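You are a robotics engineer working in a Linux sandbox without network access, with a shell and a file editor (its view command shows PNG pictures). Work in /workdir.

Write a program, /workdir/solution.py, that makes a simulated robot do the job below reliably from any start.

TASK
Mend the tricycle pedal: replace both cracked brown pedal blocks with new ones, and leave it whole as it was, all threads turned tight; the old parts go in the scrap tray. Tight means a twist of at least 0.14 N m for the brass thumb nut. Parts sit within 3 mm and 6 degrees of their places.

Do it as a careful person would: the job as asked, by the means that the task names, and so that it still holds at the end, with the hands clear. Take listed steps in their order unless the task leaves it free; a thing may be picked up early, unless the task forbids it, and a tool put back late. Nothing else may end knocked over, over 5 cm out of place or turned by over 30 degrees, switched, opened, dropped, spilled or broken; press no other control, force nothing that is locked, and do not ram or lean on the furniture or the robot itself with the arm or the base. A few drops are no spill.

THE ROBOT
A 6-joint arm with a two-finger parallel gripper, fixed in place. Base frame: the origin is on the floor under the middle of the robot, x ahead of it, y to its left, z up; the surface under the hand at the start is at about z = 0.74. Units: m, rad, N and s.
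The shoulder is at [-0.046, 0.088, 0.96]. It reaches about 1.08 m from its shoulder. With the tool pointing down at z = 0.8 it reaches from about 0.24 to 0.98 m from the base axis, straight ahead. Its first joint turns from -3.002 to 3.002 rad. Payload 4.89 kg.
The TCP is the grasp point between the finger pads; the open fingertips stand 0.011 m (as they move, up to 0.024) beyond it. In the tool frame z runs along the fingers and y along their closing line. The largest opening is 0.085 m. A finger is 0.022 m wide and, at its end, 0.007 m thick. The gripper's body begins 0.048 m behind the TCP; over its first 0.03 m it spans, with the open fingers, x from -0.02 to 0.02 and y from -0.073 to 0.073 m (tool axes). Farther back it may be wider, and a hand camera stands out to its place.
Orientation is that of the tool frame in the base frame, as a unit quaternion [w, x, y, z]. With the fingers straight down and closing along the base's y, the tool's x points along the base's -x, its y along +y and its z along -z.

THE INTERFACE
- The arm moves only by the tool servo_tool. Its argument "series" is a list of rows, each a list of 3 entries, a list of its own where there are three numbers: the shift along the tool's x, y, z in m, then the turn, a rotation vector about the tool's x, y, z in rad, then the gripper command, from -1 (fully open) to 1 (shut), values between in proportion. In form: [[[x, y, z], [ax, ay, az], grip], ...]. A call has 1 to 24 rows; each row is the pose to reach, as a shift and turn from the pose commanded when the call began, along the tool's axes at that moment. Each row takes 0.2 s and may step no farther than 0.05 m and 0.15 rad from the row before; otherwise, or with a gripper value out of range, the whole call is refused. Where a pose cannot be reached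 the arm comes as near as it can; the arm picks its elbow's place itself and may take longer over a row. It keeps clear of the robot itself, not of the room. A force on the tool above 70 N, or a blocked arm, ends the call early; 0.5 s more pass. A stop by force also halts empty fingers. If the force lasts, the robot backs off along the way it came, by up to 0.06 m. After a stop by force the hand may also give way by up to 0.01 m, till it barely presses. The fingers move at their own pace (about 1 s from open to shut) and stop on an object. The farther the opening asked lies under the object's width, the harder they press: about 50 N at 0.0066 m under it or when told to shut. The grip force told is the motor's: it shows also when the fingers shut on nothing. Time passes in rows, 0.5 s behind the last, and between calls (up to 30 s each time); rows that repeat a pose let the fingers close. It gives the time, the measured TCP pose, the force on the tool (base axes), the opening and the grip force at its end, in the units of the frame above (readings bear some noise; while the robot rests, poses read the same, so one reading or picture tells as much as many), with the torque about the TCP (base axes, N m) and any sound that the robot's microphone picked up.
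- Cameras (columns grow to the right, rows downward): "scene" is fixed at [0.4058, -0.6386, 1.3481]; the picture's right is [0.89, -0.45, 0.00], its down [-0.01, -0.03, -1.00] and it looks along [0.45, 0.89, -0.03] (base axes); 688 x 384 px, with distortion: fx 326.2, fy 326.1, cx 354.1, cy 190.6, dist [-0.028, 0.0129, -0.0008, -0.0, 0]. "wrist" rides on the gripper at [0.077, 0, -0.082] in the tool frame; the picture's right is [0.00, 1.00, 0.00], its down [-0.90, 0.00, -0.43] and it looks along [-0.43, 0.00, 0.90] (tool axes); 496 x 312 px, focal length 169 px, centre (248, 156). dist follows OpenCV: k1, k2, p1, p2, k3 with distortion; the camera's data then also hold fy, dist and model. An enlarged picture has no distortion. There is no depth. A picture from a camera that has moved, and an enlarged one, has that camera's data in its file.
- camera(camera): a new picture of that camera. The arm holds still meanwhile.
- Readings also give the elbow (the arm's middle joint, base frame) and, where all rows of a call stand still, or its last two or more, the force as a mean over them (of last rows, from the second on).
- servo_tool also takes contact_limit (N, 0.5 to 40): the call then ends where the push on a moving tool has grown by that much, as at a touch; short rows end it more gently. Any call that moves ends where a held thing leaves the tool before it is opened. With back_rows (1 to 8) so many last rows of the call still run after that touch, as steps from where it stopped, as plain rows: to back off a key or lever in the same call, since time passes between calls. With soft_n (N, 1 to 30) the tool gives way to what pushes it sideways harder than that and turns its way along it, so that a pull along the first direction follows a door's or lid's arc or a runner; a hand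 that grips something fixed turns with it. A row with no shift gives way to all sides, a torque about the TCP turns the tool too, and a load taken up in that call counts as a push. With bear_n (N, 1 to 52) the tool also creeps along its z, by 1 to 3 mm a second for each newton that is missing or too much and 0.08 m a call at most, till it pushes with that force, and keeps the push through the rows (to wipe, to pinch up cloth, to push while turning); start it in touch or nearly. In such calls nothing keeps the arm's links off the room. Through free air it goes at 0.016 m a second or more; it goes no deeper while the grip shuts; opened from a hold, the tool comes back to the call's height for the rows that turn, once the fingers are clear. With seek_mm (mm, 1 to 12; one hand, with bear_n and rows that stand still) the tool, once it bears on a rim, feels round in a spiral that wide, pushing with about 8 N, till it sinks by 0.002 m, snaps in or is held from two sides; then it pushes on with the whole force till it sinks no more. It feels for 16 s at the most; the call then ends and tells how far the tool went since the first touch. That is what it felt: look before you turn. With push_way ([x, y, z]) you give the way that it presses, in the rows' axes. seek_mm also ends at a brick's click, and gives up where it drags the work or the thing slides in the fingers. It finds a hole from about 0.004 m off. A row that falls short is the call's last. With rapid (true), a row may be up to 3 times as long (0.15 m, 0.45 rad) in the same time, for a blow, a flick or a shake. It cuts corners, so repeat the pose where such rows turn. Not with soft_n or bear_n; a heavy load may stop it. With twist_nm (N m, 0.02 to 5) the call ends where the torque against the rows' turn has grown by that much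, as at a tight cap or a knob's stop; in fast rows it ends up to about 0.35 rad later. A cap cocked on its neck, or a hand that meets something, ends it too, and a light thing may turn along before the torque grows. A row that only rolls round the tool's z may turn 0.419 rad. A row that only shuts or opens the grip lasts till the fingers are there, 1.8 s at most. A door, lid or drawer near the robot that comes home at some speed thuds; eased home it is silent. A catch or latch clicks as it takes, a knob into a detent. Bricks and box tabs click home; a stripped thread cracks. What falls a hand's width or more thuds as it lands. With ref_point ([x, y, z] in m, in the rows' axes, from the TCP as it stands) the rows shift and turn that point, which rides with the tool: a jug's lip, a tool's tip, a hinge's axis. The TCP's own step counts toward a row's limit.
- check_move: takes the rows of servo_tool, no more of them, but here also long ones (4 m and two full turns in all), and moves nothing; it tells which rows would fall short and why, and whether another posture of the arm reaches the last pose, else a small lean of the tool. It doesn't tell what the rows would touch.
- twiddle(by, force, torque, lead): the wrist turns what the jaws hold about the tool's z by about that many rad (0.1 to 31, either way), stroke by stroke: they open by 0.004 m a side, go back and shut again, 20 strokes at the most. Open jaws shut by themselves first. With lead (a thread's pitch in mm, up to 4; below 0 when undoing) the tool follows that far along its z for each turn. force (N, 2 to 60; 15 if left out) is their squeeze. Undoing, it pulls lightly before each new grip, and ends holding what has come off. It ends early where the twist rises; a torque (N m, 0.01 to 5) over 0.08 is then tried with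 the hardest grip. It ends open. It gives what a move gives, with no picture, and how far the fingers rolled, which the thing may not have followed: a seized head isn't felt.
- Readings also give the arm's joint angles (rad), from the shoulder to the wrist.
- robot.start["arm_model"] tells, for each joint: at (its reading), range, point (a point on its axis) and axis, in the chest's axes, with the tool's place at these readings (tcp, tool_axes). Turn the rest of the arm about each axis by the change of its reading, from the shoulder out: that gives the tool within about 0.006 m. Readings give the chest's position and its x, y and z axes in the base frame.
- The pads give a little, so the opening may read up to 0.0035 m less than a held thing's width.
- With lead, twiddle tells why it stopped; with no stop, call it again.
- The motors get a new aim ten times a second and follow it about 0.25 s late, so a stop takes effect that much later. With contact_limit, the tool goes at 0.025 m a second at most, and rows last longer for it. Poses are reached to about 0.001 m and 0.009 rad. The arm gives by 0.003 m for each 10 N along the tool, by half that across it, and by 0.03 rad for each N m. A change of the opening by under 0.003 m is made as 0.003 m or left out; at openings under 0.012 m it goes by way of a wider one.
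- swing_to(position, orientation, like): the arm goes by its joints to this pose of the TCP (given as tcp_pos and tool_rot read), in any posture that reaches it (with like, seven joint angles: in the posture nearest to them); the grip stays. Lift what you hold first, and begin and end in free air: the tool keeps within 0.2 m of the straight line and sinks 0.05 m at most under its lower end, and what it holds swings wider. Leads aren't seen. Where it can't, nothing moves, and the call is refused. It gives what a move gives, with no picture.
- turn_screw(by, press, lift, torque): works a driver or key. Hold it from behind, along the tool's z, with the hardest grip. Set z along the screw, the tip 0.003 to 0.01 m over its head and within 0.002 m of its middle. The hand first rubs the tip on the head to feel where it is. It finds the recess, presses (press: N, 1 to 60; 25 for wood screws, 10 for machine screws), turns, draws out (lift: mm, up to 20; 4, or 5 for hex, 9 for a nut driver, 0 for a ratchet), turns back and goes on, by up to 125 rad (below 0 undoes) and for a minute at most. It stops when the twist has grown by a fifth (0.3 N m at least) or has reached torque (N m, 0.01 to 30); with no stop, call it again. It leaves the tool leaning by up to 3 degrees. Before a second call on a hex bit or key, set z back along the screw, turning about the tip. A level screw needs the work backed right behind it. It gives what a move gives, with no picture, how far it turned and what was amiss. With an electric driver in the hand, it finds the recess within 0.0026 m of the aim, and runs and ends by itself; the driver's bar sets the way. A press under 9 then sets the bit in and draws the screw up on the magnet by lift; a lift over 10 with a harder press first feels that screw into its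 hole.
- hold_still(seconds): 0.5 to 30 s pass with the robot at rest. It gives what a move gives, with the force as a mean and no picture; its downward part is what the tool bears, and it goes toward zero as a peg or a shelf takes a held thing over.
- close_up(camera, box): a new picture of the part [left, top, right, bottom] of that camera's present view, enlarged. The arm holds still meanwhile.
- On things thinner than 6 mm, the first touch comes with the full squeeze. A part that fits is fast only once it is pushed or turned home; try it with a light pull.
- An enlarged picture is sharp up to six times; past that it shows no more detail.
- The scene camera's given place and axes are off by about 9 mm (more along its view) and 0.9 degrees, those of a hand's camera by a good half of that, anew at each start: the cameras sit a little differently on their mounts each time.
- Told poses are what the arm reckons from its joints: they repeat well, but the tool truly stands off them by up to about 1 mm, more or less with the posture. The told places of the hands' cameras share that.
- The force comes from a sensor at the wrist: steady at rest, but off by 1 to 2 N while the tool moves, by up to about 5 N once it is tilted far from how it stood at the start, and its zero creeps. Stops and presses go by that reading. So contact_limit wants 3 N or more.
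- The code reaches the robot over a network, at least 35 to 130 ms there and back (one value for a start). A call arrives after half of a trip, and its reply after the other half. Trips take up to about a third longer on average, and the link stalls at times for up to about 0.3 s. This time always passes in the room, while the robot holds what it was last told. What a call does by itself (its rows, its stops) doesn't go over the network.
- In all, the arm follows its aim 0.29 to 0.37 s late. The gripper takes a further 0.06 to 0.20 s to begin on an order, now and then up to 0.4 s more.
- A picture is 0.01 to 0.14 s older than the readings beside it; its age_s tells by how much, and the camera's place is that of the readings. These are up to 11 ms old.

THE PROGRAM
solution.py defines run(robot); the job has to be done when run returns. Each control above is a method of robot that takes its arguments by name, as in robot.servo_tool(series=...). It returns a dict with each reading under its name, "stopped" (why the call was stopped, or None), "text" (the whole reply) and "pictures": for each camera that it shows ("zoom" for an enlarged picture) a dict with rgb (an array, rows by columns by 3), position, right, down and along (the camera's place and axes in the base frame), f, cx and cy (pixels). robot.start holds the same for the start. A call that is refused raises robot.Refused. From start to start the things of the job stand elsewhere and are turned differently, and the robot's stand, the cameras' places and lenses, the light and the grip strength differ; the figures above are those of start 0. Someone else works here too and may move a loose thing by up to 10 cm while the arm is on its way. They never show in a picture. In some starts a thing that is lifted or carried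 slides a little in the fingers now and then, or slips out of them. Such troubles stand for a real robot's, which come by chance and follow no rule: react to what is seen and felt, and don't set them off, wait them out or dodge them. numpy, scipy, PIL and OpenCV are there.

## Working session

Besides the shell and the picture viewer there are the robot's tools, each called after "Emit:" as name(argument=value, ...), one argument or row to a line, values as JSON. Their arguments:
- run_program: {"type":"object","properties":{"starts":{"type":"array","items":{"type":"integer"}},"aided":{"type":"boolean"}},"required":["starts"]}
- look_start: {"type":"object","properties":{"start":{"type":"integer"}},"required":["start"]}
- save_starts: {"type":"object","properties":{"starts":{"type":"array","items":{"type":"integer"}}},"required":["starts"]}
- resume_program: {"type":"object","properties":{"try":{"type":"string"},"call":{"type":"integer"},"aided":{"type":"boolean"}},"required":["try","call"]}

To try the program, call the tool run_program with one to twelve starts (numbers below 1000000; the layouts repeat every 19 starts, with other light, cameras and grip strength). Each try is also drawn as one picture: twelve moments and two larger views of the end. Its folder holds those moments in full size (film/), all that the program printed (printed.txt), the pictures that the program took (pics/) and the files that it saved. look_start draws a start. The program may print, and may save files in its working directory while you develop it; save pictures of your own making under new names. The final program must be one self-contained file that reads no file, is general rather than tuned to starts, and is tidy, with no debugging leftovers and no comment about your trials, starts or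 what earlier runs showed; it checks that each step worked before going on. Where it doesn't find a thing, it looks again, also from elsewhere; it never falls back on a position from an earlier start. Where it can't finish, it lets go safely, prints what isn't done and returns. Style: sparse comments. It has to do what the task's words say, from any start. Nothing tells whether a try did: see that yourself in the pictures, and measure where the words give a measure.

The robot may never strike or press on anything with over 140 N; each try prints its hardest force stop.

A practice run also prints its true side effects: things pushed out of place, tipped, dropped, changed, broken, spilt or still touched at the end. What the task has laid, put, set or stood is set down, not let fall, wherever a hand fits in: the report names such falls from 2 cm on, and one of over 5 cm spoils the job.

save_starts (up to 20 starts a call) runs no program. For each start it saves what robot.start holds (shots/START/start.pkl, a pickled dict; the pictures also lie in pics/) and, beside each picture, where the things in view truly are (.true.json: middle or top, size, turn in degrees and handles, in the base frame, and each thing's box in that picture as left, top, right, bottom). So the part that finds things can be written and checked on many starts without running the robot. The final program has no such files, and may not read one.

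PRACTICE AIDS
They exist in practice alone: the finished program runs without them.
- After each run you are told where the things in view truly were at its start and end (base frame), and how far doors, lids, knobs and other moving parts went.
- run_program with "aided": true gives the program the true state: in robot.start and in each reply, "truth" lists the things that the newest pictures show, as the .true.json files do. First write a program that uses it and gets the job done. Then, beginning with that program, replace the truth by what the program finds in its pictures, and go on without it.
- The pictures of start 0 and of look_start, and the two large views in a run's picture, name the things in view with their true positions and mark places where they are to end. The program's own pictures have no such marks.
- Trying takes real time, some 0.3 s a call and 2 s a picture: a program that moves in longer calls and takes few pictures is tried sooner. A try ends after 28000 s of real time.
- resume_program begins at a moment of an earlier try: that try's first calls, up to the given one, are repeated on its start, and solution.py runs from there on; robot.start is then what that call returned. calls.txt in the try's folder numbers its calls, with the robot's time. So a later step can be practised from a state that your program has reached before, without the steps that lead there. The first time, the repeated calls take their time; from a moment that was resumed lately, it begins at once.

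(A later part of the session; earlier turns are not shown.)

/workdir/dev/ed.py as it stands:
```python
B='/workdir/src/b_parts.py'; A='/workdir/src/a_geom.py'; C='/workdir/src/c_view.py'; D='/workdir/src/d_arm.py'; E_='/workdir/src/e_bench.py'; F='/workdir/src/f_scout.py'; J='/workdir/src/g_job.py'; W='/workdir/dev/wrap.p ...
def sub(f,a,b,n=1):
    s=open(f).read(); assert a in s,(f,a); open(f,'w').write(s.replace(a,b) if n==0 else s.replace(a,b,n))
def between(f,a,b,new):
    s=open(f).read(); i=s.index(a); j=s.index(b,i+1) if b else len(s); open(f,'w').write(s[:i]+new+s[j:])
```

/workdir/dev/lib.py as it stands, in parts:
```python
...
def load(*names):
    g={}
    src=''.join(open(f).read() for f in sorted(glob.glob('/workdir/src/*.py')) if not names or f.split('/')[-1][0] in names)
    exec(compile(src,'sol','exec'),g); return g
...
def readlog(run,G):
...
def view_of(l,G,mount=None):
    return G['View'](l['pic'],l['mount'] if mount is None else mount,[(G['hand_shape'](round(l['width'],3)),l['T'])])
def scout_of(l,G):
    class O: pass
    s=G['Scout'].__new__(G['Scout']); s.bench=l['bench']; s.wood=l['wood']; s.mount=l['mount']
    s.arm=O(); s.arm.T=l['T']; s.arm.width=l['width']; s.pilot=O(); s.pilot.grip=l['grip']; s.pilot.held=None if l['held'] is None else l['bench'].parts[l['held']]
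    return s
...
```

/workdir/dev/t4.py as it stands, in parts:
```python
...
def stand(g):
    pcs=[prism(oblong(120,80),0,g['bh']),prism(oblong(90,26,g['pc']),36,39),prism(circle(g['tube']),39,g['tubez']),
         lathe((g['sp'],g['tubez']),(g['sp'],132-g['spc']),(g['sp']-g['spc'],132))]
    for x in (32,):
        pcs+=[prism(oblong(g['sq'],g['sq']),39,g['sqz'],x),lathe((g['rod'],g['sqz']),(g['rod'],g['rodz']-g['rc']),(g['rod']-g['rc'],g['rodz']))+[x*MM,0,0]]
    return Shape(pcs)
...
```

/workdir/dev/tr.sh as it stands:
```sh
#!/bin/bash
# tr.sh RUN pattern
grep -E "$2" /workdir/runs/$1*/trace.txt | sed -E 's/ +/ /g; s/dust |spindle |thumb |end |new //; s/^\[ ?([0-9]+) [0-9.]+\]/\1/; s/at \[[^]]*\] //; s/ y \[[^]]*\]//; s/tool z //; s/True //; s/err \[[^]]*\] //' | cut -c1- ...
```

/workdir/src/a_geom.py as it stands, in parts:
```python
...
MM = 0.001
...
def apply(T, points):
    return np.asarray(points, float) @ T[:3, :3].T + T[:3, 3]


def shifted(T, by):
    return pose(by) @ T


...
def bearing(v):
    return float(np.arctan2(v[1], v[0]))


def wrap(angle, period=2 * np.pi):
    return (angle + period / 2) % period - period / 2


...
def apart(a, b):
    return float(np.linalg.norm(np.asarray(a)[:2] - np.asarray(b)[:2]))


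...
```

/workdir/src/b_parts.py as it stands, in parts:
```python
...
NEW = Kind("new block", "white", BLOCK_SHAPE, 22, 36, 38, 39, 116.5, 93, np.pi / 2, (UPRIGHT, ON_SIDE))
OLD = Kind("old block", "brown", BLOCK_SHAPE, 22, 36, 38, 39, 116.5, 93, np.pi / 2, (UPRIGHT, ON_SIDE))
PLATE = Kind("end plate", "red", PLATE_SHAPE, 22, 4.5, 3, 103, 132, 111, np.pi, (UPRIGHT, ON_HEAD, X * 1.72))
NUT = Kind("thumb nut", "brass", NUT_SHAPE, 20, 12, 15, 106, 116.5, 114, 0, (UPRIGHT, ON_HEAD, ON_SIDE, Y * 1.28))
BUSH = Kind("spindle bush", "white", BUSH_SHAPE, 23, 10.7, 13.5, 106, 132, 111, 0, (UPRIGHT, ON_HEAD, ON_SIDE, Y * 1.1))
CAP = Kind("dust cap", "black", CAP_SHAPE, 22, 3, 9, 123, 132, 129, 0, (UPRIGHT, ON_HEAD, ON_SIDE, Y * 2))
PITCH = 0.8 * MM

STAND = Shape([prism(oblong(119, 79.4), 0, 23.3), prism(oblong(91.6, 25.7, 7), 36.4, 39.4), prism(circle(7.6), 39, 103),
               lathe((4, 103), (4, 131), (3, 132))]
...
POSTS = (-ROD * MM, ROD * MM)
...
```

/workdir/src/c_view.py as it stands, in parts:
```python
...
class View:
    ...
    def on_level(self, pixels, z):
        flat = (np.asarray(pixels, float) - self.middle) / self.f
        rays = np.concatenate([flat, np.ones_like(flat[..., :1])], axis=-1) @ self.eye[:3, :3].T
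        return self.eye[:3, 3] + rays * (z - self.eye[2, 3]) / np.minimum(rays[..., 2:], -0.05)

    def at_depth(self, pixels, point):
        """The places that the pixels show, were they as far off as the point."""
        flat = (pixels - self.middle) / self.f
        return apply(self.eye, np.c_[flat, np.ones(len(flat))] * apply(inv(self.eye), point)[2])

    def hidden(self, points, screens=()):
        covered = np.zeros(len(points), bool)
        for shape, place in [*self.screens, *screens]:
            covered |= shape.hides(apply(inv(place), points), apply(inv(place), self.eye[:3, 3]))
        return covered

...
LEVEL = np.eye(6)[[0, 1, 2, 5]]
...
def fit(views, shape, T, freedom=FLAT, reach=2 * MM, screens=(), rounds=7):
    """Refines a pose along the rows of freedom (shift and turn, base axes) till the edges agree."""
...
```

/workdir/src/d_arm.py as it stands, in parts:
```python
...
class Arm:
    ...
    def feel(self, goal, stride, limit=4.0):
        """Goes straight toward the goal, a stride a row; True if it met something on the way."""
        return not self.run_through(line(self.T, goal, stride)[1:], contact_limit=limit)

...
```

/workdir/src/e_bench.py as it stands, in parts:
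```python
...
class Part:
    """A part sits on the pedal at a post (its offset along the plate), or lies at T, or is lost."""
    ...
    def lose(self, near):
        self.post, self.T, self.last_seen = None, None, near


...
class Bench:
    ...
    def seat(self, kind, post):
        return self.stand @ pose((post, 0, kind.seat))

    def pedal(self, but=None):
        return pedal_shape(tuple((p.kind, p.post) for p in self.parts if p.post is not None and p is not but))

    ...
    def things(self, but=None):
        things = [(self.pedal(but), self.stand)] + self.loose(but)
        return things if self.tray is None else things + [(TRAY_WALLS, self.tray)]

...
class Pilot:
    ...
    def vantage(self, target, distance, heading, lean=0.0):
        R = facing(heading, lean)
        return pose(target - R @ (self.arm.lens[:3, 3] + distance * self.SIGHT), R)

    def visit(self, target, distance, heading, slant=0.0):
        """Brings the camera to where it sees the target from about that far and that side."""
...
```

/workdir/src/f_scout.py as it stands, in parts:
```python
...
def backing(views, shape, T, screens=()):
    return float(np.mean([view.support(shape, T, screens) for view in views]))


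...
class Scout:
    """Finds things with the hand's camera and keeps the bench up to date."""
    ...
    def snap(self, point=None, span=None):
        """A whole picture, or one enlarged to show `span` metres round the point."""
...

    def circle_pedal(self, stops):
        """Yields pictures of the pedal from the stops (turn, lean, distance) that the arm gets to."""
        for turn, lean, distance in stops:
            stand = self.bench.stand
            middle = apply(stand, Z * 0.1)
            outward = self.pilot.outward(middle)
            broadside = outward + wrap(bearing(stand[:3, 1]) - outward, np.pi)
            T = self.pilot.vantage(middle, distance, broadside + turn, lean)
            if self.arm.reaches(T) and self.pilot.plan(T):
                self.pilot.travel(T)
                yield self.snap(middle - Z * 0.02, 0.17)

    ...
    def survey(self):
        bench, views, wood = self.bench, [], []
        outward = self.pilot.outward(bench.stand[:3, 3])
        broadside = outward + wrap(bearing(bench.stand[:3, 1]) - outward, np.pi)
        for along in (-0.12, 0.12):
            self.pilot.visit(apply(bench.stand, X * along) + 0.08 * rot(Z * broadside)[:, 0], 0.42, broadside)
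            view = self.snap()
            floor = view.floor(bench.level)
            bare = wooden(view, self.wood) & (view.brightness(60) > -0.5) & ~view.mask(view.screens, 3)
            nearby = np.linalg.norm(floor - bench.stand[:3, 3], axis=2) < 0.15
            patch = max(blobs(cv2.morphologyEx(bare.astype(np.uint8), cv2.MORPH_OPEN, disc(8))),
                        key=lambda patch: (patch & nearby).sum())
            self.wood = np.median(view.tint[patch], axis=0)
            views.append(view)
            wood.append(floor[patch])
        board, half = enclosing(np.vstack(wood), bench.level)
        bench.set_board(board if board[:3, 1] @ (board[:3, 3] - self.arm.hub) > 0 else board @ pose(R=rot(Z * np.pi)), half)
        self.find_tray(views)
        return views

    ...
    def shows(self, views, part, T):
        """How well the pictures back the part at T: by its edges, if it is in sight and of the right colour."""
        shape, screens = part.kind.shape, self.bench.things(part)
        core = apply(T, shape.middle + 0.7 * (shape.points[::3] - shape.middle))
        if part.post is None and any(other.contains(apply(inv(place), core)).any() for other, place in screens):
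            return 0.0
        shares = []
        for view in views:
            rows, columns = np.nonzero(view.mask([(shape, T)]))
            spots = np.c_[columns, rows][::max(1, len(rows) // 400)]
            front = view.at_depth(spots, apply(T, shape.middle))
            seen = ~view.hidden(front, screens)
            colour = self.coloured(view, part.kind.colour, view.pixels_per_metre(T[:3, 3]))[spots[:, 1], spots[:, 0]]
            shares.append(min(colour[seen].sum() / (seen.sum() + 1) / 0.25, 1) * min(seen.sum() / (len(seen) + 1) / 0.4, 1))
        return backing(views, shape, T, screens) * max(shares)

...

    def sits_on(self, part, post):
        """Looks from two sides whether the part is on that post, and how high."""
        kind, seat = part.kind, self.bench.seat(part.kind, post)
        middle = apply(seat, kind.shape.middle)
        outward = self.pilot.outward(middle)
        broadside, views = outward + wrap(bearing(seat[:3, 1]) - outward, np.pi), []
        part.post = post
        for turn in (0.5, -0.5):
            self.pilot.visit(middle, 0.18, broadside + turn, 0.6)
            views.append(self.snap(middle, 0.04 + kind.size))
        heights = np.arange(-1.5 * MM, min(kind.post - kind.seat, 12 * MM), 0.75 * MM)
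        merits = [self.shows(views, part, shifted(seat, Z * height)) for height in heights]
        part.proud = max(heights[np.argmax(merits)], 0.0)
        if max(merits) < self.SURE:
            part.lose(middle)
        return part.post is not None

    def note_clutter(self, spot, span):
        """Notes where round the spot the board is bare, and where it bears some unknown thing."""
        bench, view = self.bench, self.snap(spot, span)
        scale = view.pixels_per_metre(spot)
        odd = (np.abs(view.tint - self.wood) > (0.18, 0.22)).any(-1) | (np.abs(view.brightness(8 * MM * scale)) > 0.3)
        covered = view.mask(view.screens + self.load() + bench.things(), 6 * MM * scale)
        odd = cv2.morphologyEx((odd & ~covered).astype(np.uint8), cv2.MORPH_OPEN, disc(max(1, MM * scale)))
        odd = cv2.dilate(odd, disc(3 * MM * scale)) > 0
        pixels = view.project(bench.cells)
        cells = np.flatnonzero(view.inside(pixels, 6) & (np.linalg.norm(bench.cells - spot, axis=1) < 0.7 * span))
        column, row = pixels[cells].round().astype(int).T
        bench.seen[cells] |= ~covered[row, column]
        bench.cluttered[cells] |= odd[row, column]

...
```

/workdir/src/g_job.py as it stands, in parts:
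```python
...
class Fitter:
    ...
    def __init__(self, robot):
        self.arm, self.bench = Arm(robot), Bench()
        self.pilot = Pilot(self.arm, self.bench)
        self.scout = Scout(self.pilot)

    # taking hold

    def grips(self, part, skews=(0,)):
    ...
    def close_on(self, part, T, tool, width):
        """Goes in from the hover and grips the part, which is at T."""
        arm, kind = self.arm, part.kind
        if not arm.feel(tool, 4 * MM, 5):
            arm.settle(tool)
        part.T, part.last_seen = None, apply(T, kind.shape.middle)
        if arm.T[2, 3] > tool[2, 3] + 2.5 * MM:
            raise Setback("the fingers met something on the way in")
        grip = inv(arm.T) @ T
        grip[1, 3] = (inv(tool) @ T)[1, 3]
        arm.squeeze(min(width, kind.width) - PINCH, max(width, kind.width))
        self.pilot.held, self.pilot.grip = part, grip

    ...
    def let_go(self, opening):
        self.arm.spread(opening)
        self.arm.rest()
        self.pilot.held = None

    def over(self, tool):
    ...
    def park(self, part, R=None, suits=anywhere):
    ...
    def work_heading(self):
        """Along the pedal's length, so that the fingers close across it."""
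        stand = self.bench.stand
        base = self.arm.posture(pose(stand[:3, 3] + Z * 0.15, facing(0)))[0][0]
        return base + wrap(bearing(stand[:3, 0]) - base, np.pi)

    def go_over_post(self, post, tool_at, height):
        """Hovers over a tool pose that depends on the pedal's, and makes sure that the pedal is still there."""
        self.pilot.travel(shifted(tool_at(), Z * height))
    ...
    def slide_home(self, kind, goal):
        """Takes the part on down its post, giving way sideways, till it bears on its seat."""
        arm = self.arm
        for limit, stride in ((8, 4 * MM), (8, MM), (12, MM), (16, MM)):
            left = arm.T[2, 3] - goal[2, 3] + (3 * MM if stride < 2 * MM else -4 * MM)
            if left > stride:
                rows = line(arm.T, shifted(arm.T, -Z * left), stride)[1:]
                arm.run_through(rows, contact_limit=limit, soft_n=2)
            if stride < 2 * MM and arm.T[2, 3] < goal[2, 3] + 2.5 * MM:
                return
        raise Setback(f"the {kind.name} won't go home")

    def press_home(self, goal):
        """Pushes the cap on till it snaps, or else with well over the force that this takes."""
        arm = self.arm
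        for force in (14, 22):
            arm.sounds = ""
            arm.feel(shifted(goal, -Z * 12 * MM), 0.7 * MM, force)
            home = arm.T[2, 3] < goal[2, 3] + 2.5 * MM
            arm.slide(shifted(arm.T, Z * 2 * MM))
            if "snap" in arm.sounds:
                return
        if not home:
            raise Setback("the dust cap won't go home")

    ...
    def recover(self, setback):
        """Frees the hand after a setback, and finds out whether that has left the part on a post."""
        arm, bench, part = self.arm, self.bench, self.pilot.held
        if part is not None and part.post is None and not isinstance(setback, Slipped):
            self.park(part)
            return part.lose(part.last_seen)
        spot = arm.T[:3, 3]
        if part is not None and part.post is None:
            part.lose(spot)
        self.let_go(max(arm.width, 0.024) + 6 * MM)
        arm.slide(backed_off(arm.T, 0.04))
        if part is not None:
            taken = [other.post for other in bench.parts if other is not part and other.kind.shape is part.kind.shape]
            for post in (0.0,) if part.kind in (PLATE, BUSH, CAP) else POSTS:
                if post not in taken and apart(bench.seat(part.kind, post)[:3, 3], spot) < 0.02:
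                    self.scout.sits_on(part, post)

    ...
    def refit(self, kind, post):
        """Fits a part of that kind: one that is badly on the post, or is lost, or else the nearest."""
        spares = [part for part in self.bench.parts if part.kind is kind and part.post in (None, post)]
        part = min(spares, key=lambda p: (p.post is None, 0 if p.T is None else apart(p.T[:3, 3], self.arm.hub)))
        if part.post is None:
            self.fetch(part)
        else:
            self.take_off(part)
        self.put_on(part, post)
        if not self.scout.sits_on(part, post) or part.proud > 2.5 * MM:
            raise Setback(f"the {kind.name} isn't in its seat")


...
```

```bash
cd /workdir; cat dev/lib.py dev/show.py; python dev/show.py 028_start1 2 1.3 c702:709
```

```text
import glob, pickle, json, sys
import numpy as np
np.set_printoptions(precision=4,suppress=True,linewidth=170)
def load(*names):
    g={}
    src=''.join(open(f).read() for f in sorted(glob.glob('/workdir/src/*.py')) if not names or f.split('/')[-1][0] in names)
    exec(compile(src,'sol','exec'),g); return g
def draw(view,items,scale=2,screens=()):
    import cv2
    im=cv2.resize(view.rgb[:,:,::-1].clip(0,255).astype(np.uint8),None,fx=scale,fy=scale,interpolation=cv2.INTER_CUBIC)
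    for k,(sh,T) in enumerate(items):
        _,px,_,_=view.edges(sh,T,screens)
        for p in px: cv2.circle(im,tuple(((p+0.5)*scale*8-4).astype(int).tolist()),5,[(255,255,0),(255,0,255),(0,255,0)][k%3],-1,cv2.LINE_AA,3)
    return im
def grid(ims,w,out='/workdir/dev/m.png'):
    import cv2
    H=max(i.shape[0] for i in ims); W=max(i.shape[1] for i in ims); L=[]
    for i in ims:
        c=np.zeros((H,W,3),np.uint8); c[:i.shape[0],:i.shape[1]]=i; L.append(c)
    while len(L)%w: L.append(np.zeros_like(L[0]))
    cv2.imwrite(out,np.vstack([np.hstack(L[i:i+w]) for i in range(0,len(L),w)]))
def picfile(p):
    import cv2
    d=json.load(open(p[:-4]+'.json')); d['rgb']=cv2.imread(p)[:,:,::-1].copy(); return d
def readlog(run,G):
    import cv2
    f=glob.glob(f'/workdir/runs/{run}*/log.pkl')[0]
    L=pickle.load(open(f,'rb'))
    kinds={G[k].name:G[k] for k in ('NEW','OLD','PLATE','NUT','BUSH','CAP')}
    for l in L:
        l['pic']['rgb']=cv2.imdecode(l['png'],1)[:,:,::-1].copy()
        b=G['Bench'](); b.stand=l['stand']; b.tray=l['tray']
        if l['board'][0] is not None: b.set_board(*l['board'])
        for n,post,T in l['parts']:
            p=G['Part'](kinds[n],post); p.T=T; b.parts.append(p)
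        l['bench']=b
    return L
def view_of(l,G,mount=None):
    return G['View'](l['pic'],l['mount'] if mount is None else mount,[(G['hand_shape'](round(l['width'],3)),l['T'])])
def scout_of(l,G):
    class O: pass
    s=G['Scout'].__new__(G['Scout']); s.bench=l['bench']; s.wood=l['wood']; s.mount=l['mount']
    s.arm=O(); s.arm.T=l['T']; s.arm.width=l['width']; s.pilot=O(); s.pilot.grip=l['grip']; s.pilot.held=None if l['held'] is None else l['bench'].parts[l['held']]
    return s
def label(im,t):
    import cv2
    cv2.putText(im,t,(3,14),0,0.45,(0,255,255),1); return im
# show.py run cols scale sel...   (sel: index, a:b, or function name)
from lib import *
G=load(); globals().update(G)
L=readlog(sys.argv[1],G); idx=[]
for s in sys.argv[4:]:
    if s.lstrip('-').isdigit(): idx.append(int(s)%len(L))
    elif s[0]=='c' and s[1].isdigit():
        a,b=map(int,s[1:].split(':')); idx+=[i for i,l in enumerate(L) if a<=l['call']<=b]
    elif ':' in s: idx+=list(range(len(L)))[slice(*[int(x) if x else None for x in s.split(':')])]
    else: idx+=[i for i,l in enumerate(L) if l['who'][-1]==s]
ims=[]
for i in idx:
    l=L[i]; v=view_of(l,G); b=l['bench']
    items=[] if b.stand is None else [(b.pedal(),b.stand)]+b.loose()+([(TRAY,b.tray)] if b.tray is not None else [])+scout_of(l,G).load()
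    ims.append(label(draw(v,items,float(sys.argv[3])),f"{i} c{l['call']} {l['who'][-1]}"))
grid(ims,int(sys.argv[2]))
```

View /workdir/dev/m.png

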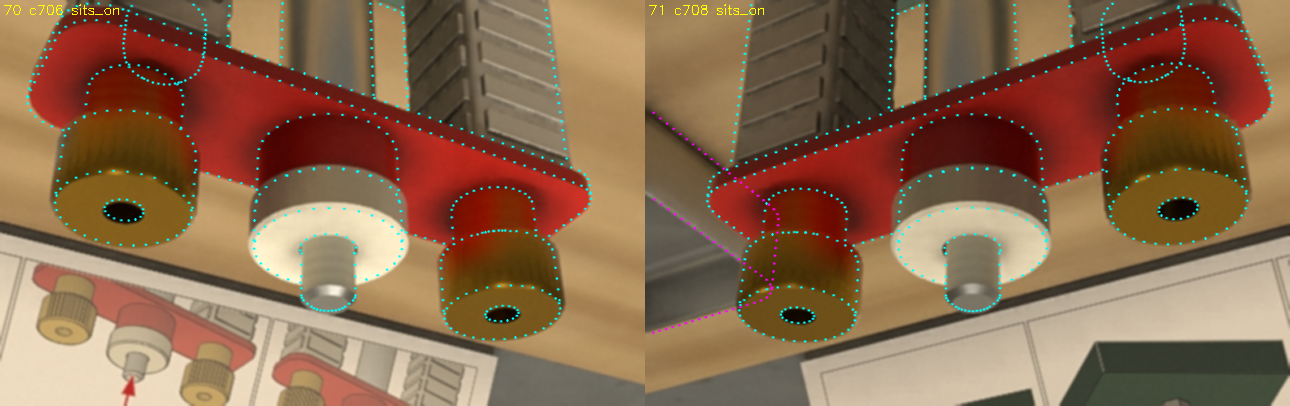

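```bash
cd /workdir/dev; cat > t21.py <<'E'
from lib import *
G=load(); globals().update(G)
for run in sys.argv[1:]:
    L=readlog(run,G); S=[l for l in L if l['who'][-1]=='sits_on']
    out=[]
    for a,b_ in zip(S[::2],S[1::2]):
        b=b_['bench']; views=[view_of(a,G),view_of(b_,G)]
        on=[p for p in b.parts if p.post is not None]
        mid=views[1].on_level(views[1].size/2,b.level+0.11)
        part=max(on,key=lambda p:([OLD,NEW,PLATE,NUT,BUSH,CAP].index(p.kind),-apart(b.seat(p.kind,p.post)[:3,3],mid)))
        def prof(kind,post,scr):
            hs=np.arange(-1.5*MM,min(kind.post-kind.seat,12*MM),0.75*MM)
            m=np.array([backing(views,kind.shape,shifted(b.seat(kind,post),Z*h),scr) for h in hs])
            return f"{hs[m.argmax()]*1000:.1f}/{m.max():.2f}/{m[hs>2.5*MM].max():.2f}"
        t=part.kind.name.split()[1]+' '+prof(part.kind,part.post,b.things(part))
        nxt={NEW:(PLATE,0),PLATE:(NUT,POSTS[0]),NUT:(BUSH,0),BUSH:(CAP,0)}.get(part.kind)
        if nxt: t+=' ('+prof(*nxt,b.things())+')'
        out.append(t)
    print(run,' | '.join(out))
E
python t21.py 028_start0 028_start1 028_start2 028_start3 028_start6 028_start8 028_start11
```

```text
028_start0 block -0.8/0.83/0.66 (10.5/0.43/0.43) | block -0.8/0.81/0.62 (-1.5/0.50/0.42) | plate -0.8/0.75/0.34 (4.5/0.32/0.32) | nut 0.0/0.64/0.43 (-0.8/0.38/0.34) | nut -0.8/0.69/0.43 (-0.8/0.43/0.38) | bush -1.5/0.59/0.47 (-1.5/0.35/0.35)
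028_start1 block 0.0/0.83/0.67 (-1.5/0.46/0.42) | block 0.0/0.82/0.62 (-1.5/0.52/0.43) | plate 0.0/0.79/0.41 (3.0/0.28/0.28) | nut 0.0/0.56/0.38 (9.0/0.30/0.30) | nut 0.0/0.70/0.42 (0.0/0.38/0.36) | bush -0.8/0.59/0.54 (0.0/0.39/0.35)
028_start2 block 0.0/0.86/0.67 (1.5/0.42/0.38) | block 0.0/0.84/0.63 (-1.5/0.48/0.39) | plate 0.0/0.76/0.37 (6.0/0.30/0.30) | nut -0.8/0.58/0.37 (-0.8/0.36/0.34) | nut -0.8/0.63/0.40 (-0.8/0.40/0.37) | bush -1.5/0.61/0.49 (-1.5/0.39/0.34)
028_start3 block 0.0/0.81/0.62 (-1.5/0.41/0.37) | block 0.0/0.82/0.63 (-1.5/0.49/0.44) | plate 0.8/0.73/0.32 (3.0/0.29/0.29) | nut 0.0/0.64/0.39 (10.5/0.33/0.33) | nut 0.0/0.62/0.39 (8.2/0.36/0.36) | bush -1.5/0.59/0.46 (8.2/0.33/0.33)
028_start6 nut 10.5/0.20/0.20 (-0.8/0.38/0.31) | block -0.8/0.80/0.62 (1.5/0.43/0.40) | block -0.8/0.76/0.57 (1.5/0.44/0.37) | plate 0.0/0.81/0.38 (10.5/0.27/0.27) | nut -0.8/0.65/0.35 (-0.8/0.38/0.32) | nut -0.8/0.71/0.33 (-0.8/0.37/0.30) | bush -1.5/0.61/0.40 (-0.8/0.37/0.27) | cap 0.0/0.76/0.33
028_start8 block 0.0/0.88/0.69 (11.3/0.50/0.50) | block 0.0/0.88/0.63 (-1.5/0.46/0.41) | plate 0.8/0.77/0.39 (3.0/0.29/0.29) | nut 0.0/0.64/0.45 (0.0/0.34/0.31) | nut 0.0/0.62/0.44 (0.0/0.38/0.36) | bush -0.8/0.62/0.47 (3.8/0.32/0.32) | cap 0.0/0.88/0.43
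028_start11 block 0.0/0.72/0.54 (2.2/0.41/0.36) | block 0.0/0.73/0.56 (1.5/0.44/0.38) | plate -0.8/0.76/0.33 (3.0/0.26/0.26) | nut -0.8/0.53/0.34 (-0.8/0.30/0.26) | nut -0.8/0.56/0.33 (-1.5/0.29/0.26) | bush -0.8/0.61/0.34 (-0.8/0.35/0.27) | cap 0.0/0.46/0.27
```

```bash
cd /workdir/dev; cat > p10.py <<'E'
from ed import *
sub(F,"""            front = view.at_depth(spots, apply(T, shape.middle))
            seen = ~view.hidden(front, screens)
""","""            seen = ~view.hidden(view.at_depth(spots, apply(T, shape.middle + (part.post is not None) * Z * part.kind.height / 2)), screens)
""")
E
cat > t21.py <<'E'
from lib import *
G=load(); globals().update(G)
for run in sys.argv[1:]:
    L=readlog(run,G); S=[l for l in L if l['who'][-1]=='sits_on']
    out=[]
    for a,b_ in zip(S[::2],S[1::2]):
        b=b_['bench']; views=[view_of(a,G),view_of(b_,G)]; sc=scout_of(b_,G)
        on=[p for p in b.parts if p.post is not None]
        mid=views[1].on_level(views[1].size/2,b.level+0.11)
        part=max(on,key=lambda p:([OLD,NEW,PLATE,NUT,BUSH,CAP].index(p.kind),-apart(b.seat(p.kind,p.post)[:3,3],mid)))
        def prof(part):
            kind,post=part.kind,part.post
            old=b.stand; b.stand=fit(views,b.pedal(part),b.stand,LEVEL,1.5*MM,[(kind.shape,b.seat(kind,post))]); scr=b.things(part)
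            hs=np.arange(-1.5*MM,min(kind.post-kind.seat,12*MM),0.75*MM)
            m=np.array([backing(views,kind.shape,shifted(b.seat(kind,post),Z*h),scr) for h in hs])
            s=sc.shows(views,part,shifted(b.seat(kind,post),Z*hs[m.argmax()]))
            d=np.linalg.norm((b.stand-old)[:3,3])*1000; b.stand=old
            return f"{hs[m.argmax()]*1000:.1f}/{m.max():.2f}/{m[hs>2.5*MM].max():.2f}/{s:.2f} d{d:.1f}", s
        t=part.kind.name.split()[1]+' '+prof(part)[0]
        nxt={NEW:(PLATE,0),PLATE:(NUT,POSTS[0]),NUT:(BUSH,0),BUSH:(CAP,0)}.get(part.kind)
        if nxt: t+=' (%.2f)'%prof(Part(*nxt))[1]
        out.append(t.replace('0.','.'))
    print(run,' | '.join(out))
E
python p10.py; python t21.py 028_start0 028_start1 028_start2 028_start3 028_start6 028_start8 028_start11
```

```text
028_start0 block .0/.83/.67/.83 d.8 (.03) | block .0/.83/.62/.83 d.6 (.08) | plate -.8/.72/.36/.72 d1.2 (.32) | nut .0/.64/.44/.64 d.6 (.00) | nut .0/.66/.44/.66 d.4 (.00) | bush -.8/.60/.52/.60 d.6 (.09)
028_start1 block .0/.78/.63/.78 d.4 (.11) | block .0/.82/.62/.82 d.4 (.03) | plate .0/.80/.40/.80 d.3 (.29) | nut .0/.70/.41/.70 d.9 (.00) | nut .0/.64/.42/.64 d.5 (.00) | bush -1.5/.59/.54/.57 d.4 (.08)
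028_start2 block .0/.85/.67/.85 d.7 (.04) | block .0/.83/.63/.83 d.7 (.00) | plate .8/.74/.37/.74 d.7 (.30) | nut .0/.62/.41/.62 d.8 (.00) | nut -.8/.66/.42/.66 d.4 (.00) | bush -.8/.58/.48/.58 d.5 (.10)
028_start3 block .0/.81/.63/.81 d.2 (.01) | block .0/.82/.63/.82 d.4 (.01) | plate .8/.72/.33/.72 d.2 (.25) | nut -.8/.66/.42/.66 d.9 (.00) | nut -.8/.59/.39/.59 d1.3 (.29) | bush -1.5/.61/.50/.59 d.5 (.05)
028_start6 nut 7.5/.19/.19/.02 d.3 (.00) | block .0/.84/.64/.84 d.9 (.00) | block .0/.74/.55/.74 d1.1 (.00) | plate .8/.80/.36/.80 d.8 (.28) | nut -.8/.62/.36/.62 d.3 (.00) | nut -.8/.67/.36/.67 d.7 (.00) | bush -.8/.64/.44/.64 d.7 (.08) | cap .0/.96/.36/.96 d.7
028_start8 block .0/.86/.68/.86 d.3 (.39) | block .0/.86/.63/.86 d.4 (.05) | plate .8/.76/.37/.76 d.4 (.28) | nut .0/.61/.50/.61 d.8 (.00) | nut -.8/.66/.43/.66 d.7 (.00) | bush -1.5/.61/.50/.59 d.7 (.12) | cap .8/.91/.43/.91 d.6
028_start11 block .0/.82/.59/.82 d.4 (.00) | block .0/.88/.64/.88 d.7 (.03) | plate .0/.72/.33/.72 d.7 (.25) | nut .0/.61/.35/.61 d1.0 (.00) | nut .0/.58/.33/.58 d1.0 (.00) | bush .0/.66/.42/.66 d1.1 (.09) | cap .0/.93/.35/.93 d1.0
```

```bash
cd /workdir/dev; cat > p11.py <<'E'
from ed import *
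sub(F,"""            seen = ~view.hidden(view.at_depth(spots, apply(T, shape.middle + (part.post is not None) * Z * part.kind.height / 2)), screens)
""","""            seen = ~view.hidden(view.at_depth(spots, apply(T, front)), screens)
""")
sub(F,"""        shares = []
        for view in views:
            rows,""","""        front, shares = shape.middle if part.post is None else Z * part.kind.height, []
        for view in views:
            rows,""")
between(F,"    def sits_on(self","    def note_clutter",'''    def sits_on(self, part, post):
        """Looks from two sides whether the part is on that post, and how high."""
        bench, kind, seat = self.bench, part.kind, self.bench.seat(part.kind, post)
        middle = apply(seat, kind.shape.middle)
        views = []
        part.post = post
        for turn in (0.5, -0.5):
            self.pilot.visit(middle, 0.18, self.broadside() + turn, 0.6)
            views.append(self.snap(middle, 0.04 + kind.size))
        known, rest = bench.stand, bench.pedal(part)
        bench.stand = fit(views, rest, known, LEVEL, 1.5 * MM, [(kind.shape, seat)])
        heights = np.arange(-1.5 * MM, min(kind.post - kind.seat, 12 * MM), 0.75 * MM)
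        places = [shifted(bench.seat(kind, post), Z * height) for height in heights]
        merits = [backing(views, kind.shape, T, [(rest, bench.stand)]) for T in places]
        best = np.argmax(merits - 0.06 * (heights > SEATED))
        part.proud = max(heights[best], 0.0)
        if self.shows(views, part, places[best]) < self.SURE + 0.03:
            part.lose(middle)
        bench.stand = known
        return part.post is not None

''')
sub(F,"""    def circle_pedal(self, stops):""",'''    def broadside(self):
        """The heading across the pedal's length, away from the robot."""
        outward = self.pilot.outward(self.bench.stand[:3, 3])
        return outward + wrap(bearing(self.bench.stand[:3, 1]) - outward, np.pi)

    def circle_pedal(self, stops):''')
sub(F,"""            stand = self.bench.stand
            middle = apply(stand, Z * 0.1)
            outward = self.pilot.outward(middle)
            broadside = outward + wrap(bearing(stand[:3, 1]) - outward, np.pi)
            T = self.pilot.vantage(middle, distance, broadside + turn, lean)
""","""            middle = apply(self.bench.stand, Z * 0.1)
            T = self.pilot.vantage(middle, distance, self.broadside() + turn, lean)
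""")
sub(F,"""        bench, views, wood = self.bench, [], []
        outward = self.pilot.outward(bench.stand[:3, 3])
        broadside = outward + wrap(bearing(bench.stand[:3, 1]) - outward, np.pi)
""","""        bench, broadside, views, wood = self.bench, self.broadside(), [], []
""")
sub(B,"PITCH = 0.8 * MM\n","PITCH = 0.8 * MM\nSEATED = 2.5 * MM  # a part counts as home within this of its seat\n")
sub(J,"part.proud > 2.5 * MM","part.proud > SEATED")
sub(J,"if stride < 2 * MM and arm.T[2, 3] < goal[2, 3] + 2.5 * MM:","if stride < 2 * MM and arm.T[2, 3] < goal[2, 3] + SEATED:")
sub(J,"home = arm.T[2, 3] < goal[2, 3] + 2.5 * MM","home = arm.T[2, 3] < goal[2, 3] + SEATED")
sub(J,"""        self.scout = Scout(self.pilot)

    # taking""","""        self.scout = Scout(self.pilot)
        self.handled = None  # the part that the fingers hold or are going for

    # taking""")
sub(J,"""        arm, kind = self.arm, part.kind
        if not arm.feel(tool, 4 * MM, 5):""","""        arm, kind, self.handled = self.arm, part.kind, part
        if not arm.feel(tool, 4 * MM, 5):""")
sub(J,"        self.pilot.held = None\n","        self.pilot.held = self.handled = None\n")
sub(J,"""        arm, bench, part = self.arm, self.bench, self.pilot.held
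        if part is not None and part.post is None and not isinstance(setback, Slipped):
            self.park(part)
            return part.lose(part.last_seen)
        spot = arm.T[:3, 3]
        if part is not None and part.post is None:
            part.lose(spot)
""","""        arm, bench, part, spot = self.arm, self.bench, self.handled, self.arm.T[:3, 3]
        if self.pilot.held is not None and part.post is None:
            if not isinstance(setback, Slipped):
                self.park(part)
                return part.lose(part.last_seen)
            part.lose(spot)
""")
E
python p11.py; cd ..; dev/tr.sh 028_start0 "." 150 | sed -n '/^494 == refit/,/^732/p' | awk 'NR<12 || NR>34'; echo; dev/tr.sh 028_start10 "." 150 | sed -n '/== refit/,$p'
```

```text
494 == refit plate
494 pick plate [ 0. 0. -1.] width 22
497 refine plate tilt 0.0 true tilt 0 0.81
512 feel False [ 0.4 -0.7 0. ] [0.2578 0.6808 0.9128] [ 0. 0.4 -0.1] 0.0209
516 feel [ 0.6 0.3 11.6] [0.2578 0.6808 0.8868] [-0.1 0.5 0.5] 0.0209
521 feel [ 0.7 0.2 11.6] [0.2586 0.6808 0.8868] [-0.1 0.2 0.4] 0.0209
526 feel [ 0. 0.1 11.5] [0.2582 0.6815 0.8868] [0.3 0.1 0.8] 0.0209
531 feel [-0.2 0.4 11.5] [0.2574 0.6815 0.8868] [-0.4 0.6 0.7] 0.0209
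536 feel [-0.1 -0.2 9.8] [0.257 0.6808 0.8868] [-0.4 0.1 -0.7] 0.0209
541 feel [-0.2 0.2 9.3] [0.2574 0.6801 0.8868] [-0.1 0.4 0.6] 0.0209
546 feel [ 0.7 0. 11.1] [0.2582 0.6801 0.8868] [-0.3 0.2 0.8] 0.0209
666 feel [ 0.3 -0.1 11.5] [0.2598 0.6798 0.8868] [-0.3 0.3 0.2] 0.0209
Trying again: the plate won't go on
683 refine plate tilt 0.0 true tilt 0 0.79
683 set_down [-0. 0. -1.] tilt 0.0 true tilt 0
683 == refit plate
699 identify plate [0.311 0.798 0.756] tilt 0.0 true tilt 0 0.83
699 pick plate [ 0. 0. -1.] width 22
703 refine plate tilt 0.0 true tilt 0 0.81
718 feel False [ 0.1 -0.2 -0.5] [0.258 0.6811 0.9126] [-0.2 0.3 -0.4] 0.0217
723 feel False [ 0.5 -0.1 0.5] [0.258 0.6811 0.8866] [-0.2 0.7 -0.8] 0.0217
723 lowered plate [0. 0. 0.] [ 0.5 -0.1 6.5] [-0.2 0.7 -0.8]
724 home plate [ 0.5 -0. -0.1] [ 0.2 -0.1 -0.1] [0. 0.7 1.1]
732 sits_on plate 0.0 0.0 0.75 tilt 0.0 true tilt 0

369 == refit block
369 == restage block
369 pick block [ 0.4 0.26 -0.88] width 22
373 refine block tilt 0.0 true tilt 0 0.85
392 refine block tilt 0.0 true tilt 0 0.79
392 set_down [ 0.4 0.26 -0.88] tilt 0.0 true tilt 0
402 identify block [0.871 0.37 0.76 ] tilt 0.0 true tilt 0 0.77
402 pick block [ 0. 0. -1.] width 22
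405 refine block tilt 0.0 true tilt 0 0.68
417 feel False [-0.5 -0.2 -0.2] [0.7153 0.4186 0.9283] [ 1. -0.4 -0.7] 0.0212
421 feel [0.3 0.8 6.7] [0.7153 0.4186 0.8998] [ 0.2 -0.7 0.3] 0.0212
426 feel [0.1 0.2 9.2] [0.7161 0.4186 0.8998] [ 0. -1. -1.4] 0.0212
431 feel [-0.5 0.2 6.7] [0.7157 0.4193 0.8998] [ 0.2 -0.5 0.1] 0.0212
436 feel False [ 0. -0.2 0.3] [0.7149 0.4193 0.8998] [-0.8 -1.4 0.4] 0.0212
436 lowered block [-0.4 0.7 0. ] [ 0. -0.2 52.3] [-0.8 -1.4 0.4]
438 home block [ 0.6 -0.4 -0.1] [-0.1 0.3 0. ] [-0.5 -1.2 4.5]
445 sits_on block -0.032 0.0 0.82 tilt 0.0 true tilt 0
445 == refit block
445 == restage block
445 pick block [ 0.64 0.31 -0.7 ] width 67
449 refine block tilt 90.0 true tilt 90 0.84
Trying again: nothing between the fingers
459 == refit block
470 identify block [0.757 0.816 0.76 ] False None 0.5
480 identify block [0.757 0.815 0.76 ] False None 0.5
493 identify block [0.821 0.261 0.76 ] False None 0.17
498 identify block [0.759 0.424 0.76 ] False None 0.04
501 identify block [0.862 0.271 0.76 ] False None 0.15
503 identify block [0.863 0.199 0.76 ] False None 0.0
508 identify block [0.707 0.47 0.76 ] False None 0.0
513 identify block [0.841 0.627 0.76 ] False None 0.15
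515 identify block [0.803 0.65 0.76 ] False None 0.0
519 identify block [0.742 0.455 0.76 ] False None 0.15
524 identify block [0.897 0.147 0.76 ] False None 0.01
536 identify block [0.76 0.229 0.76 ] False None 0.47
544 identify block [0.736 0.45 0.76 ] False None 0.06
546 identify block [0.798 0.425 0.76 ] False None 0.0
548 identify block [0.798 0.475 0.76 ] False None 0.0
556 identify block [0.859 0.249 0.76 ] False None 0.09
564 identify block [0.426 0.769 0.76 ] False None 0.0
569 identify block [0.662 0.906 0.76 ] False None 0.0
571 identify block [0.409 0.772 0.76 ] False None 0.0
576 identify block [0.422 0.407 0.76 ] False None 0.0
578 identify block [0.815 0.321 0.76 ] False None 0.26
590 identify block [0.855 0.673 0.76 ] False None 0.24
Stopped: the block isn't in sight. Not done: fit the new block; fit the end plate; fit the thumb nut; fit the thumb nut; fit the spindle bush; fit the
591 cpu 55 pictures 114
```

```bash
cd /workdir; grep -A8 "^\[ 445 .*restage" runs/028_start10/trace.txt | cut -c1-200; sed -n 446,460p runs/028_start10/calls.txt | tr '\n' ';'; python dev/show.py 028_start10 3 0.9 c449:480; cat dev/t19.py
```

```text
[ 445  699.3] == restage new block
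[ 445  699.3] pick new block tool z [ 0.64  0.31 -0.7 ] y [-0.43  0.9   0.  ] width 67
[ 449  706.4] refine new block True at [0.7461 0.7936 0.7514] tilt 90.0 err [2.1 0.6 0.4] true tilt 90 0.84
Trying again: nothing between the fingers
[ 459  721.7] == refit new block
[ 470  733.6] identify new block [0.757 0.816 0.76 ] False None 0.5
[ 480  745.8] identify new block [0.757 0.815 0.76 ] False None 0.5
[ 493  766.8] identify new block [0.821 0.261 0.76 ] False None 0.17
[ 498  773.8] identify new block [0.759 0.424 0.76 ] False None 0.04
446 702.5 s servo_tool;447 705.5 s servo_tool;448 706.4 s servo_tool;449 706.5 s close_up;450 707.6 s servo_tool;451 711.6 s servo_tool;452 712.5 s servo_tool;453 713.5 s servo_tool;454 714.4 s servo_tool;455 716.6 s servo_tool;456 717.7 s hold_still;457 719.4 s servo_tool;458 720.6 s hold_still;459 721.7 s servo_tool;460 722.9 s servo_tool;from lib import *
import time
G=load(); globals().update(G)
class R: pass
r=R(); r.start=pickle.load(open('/workdir/shots/10/start.pkl','rb'))
f=Fitter(r)
L=readlog('023_start10',G); b=L[-1]['bench']; b.seen,b.cluttered=L[-1]['cells']
f.bench=f.pilot.bench=b
f.arm.T=L[-1]['T']
new=[p for p in b.parts if p.kind is NEW]
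for p in new[::-1]:
    t=time.time()
    print(len(f.turnings(p)),time.time()-t)
    for g in f.grips(p,SKEWS): print('  ',g[0][:3,2].round(2),round(g[2]*1000),f.arm.posture(g[0])[0].round(2))
    p.T=None
```

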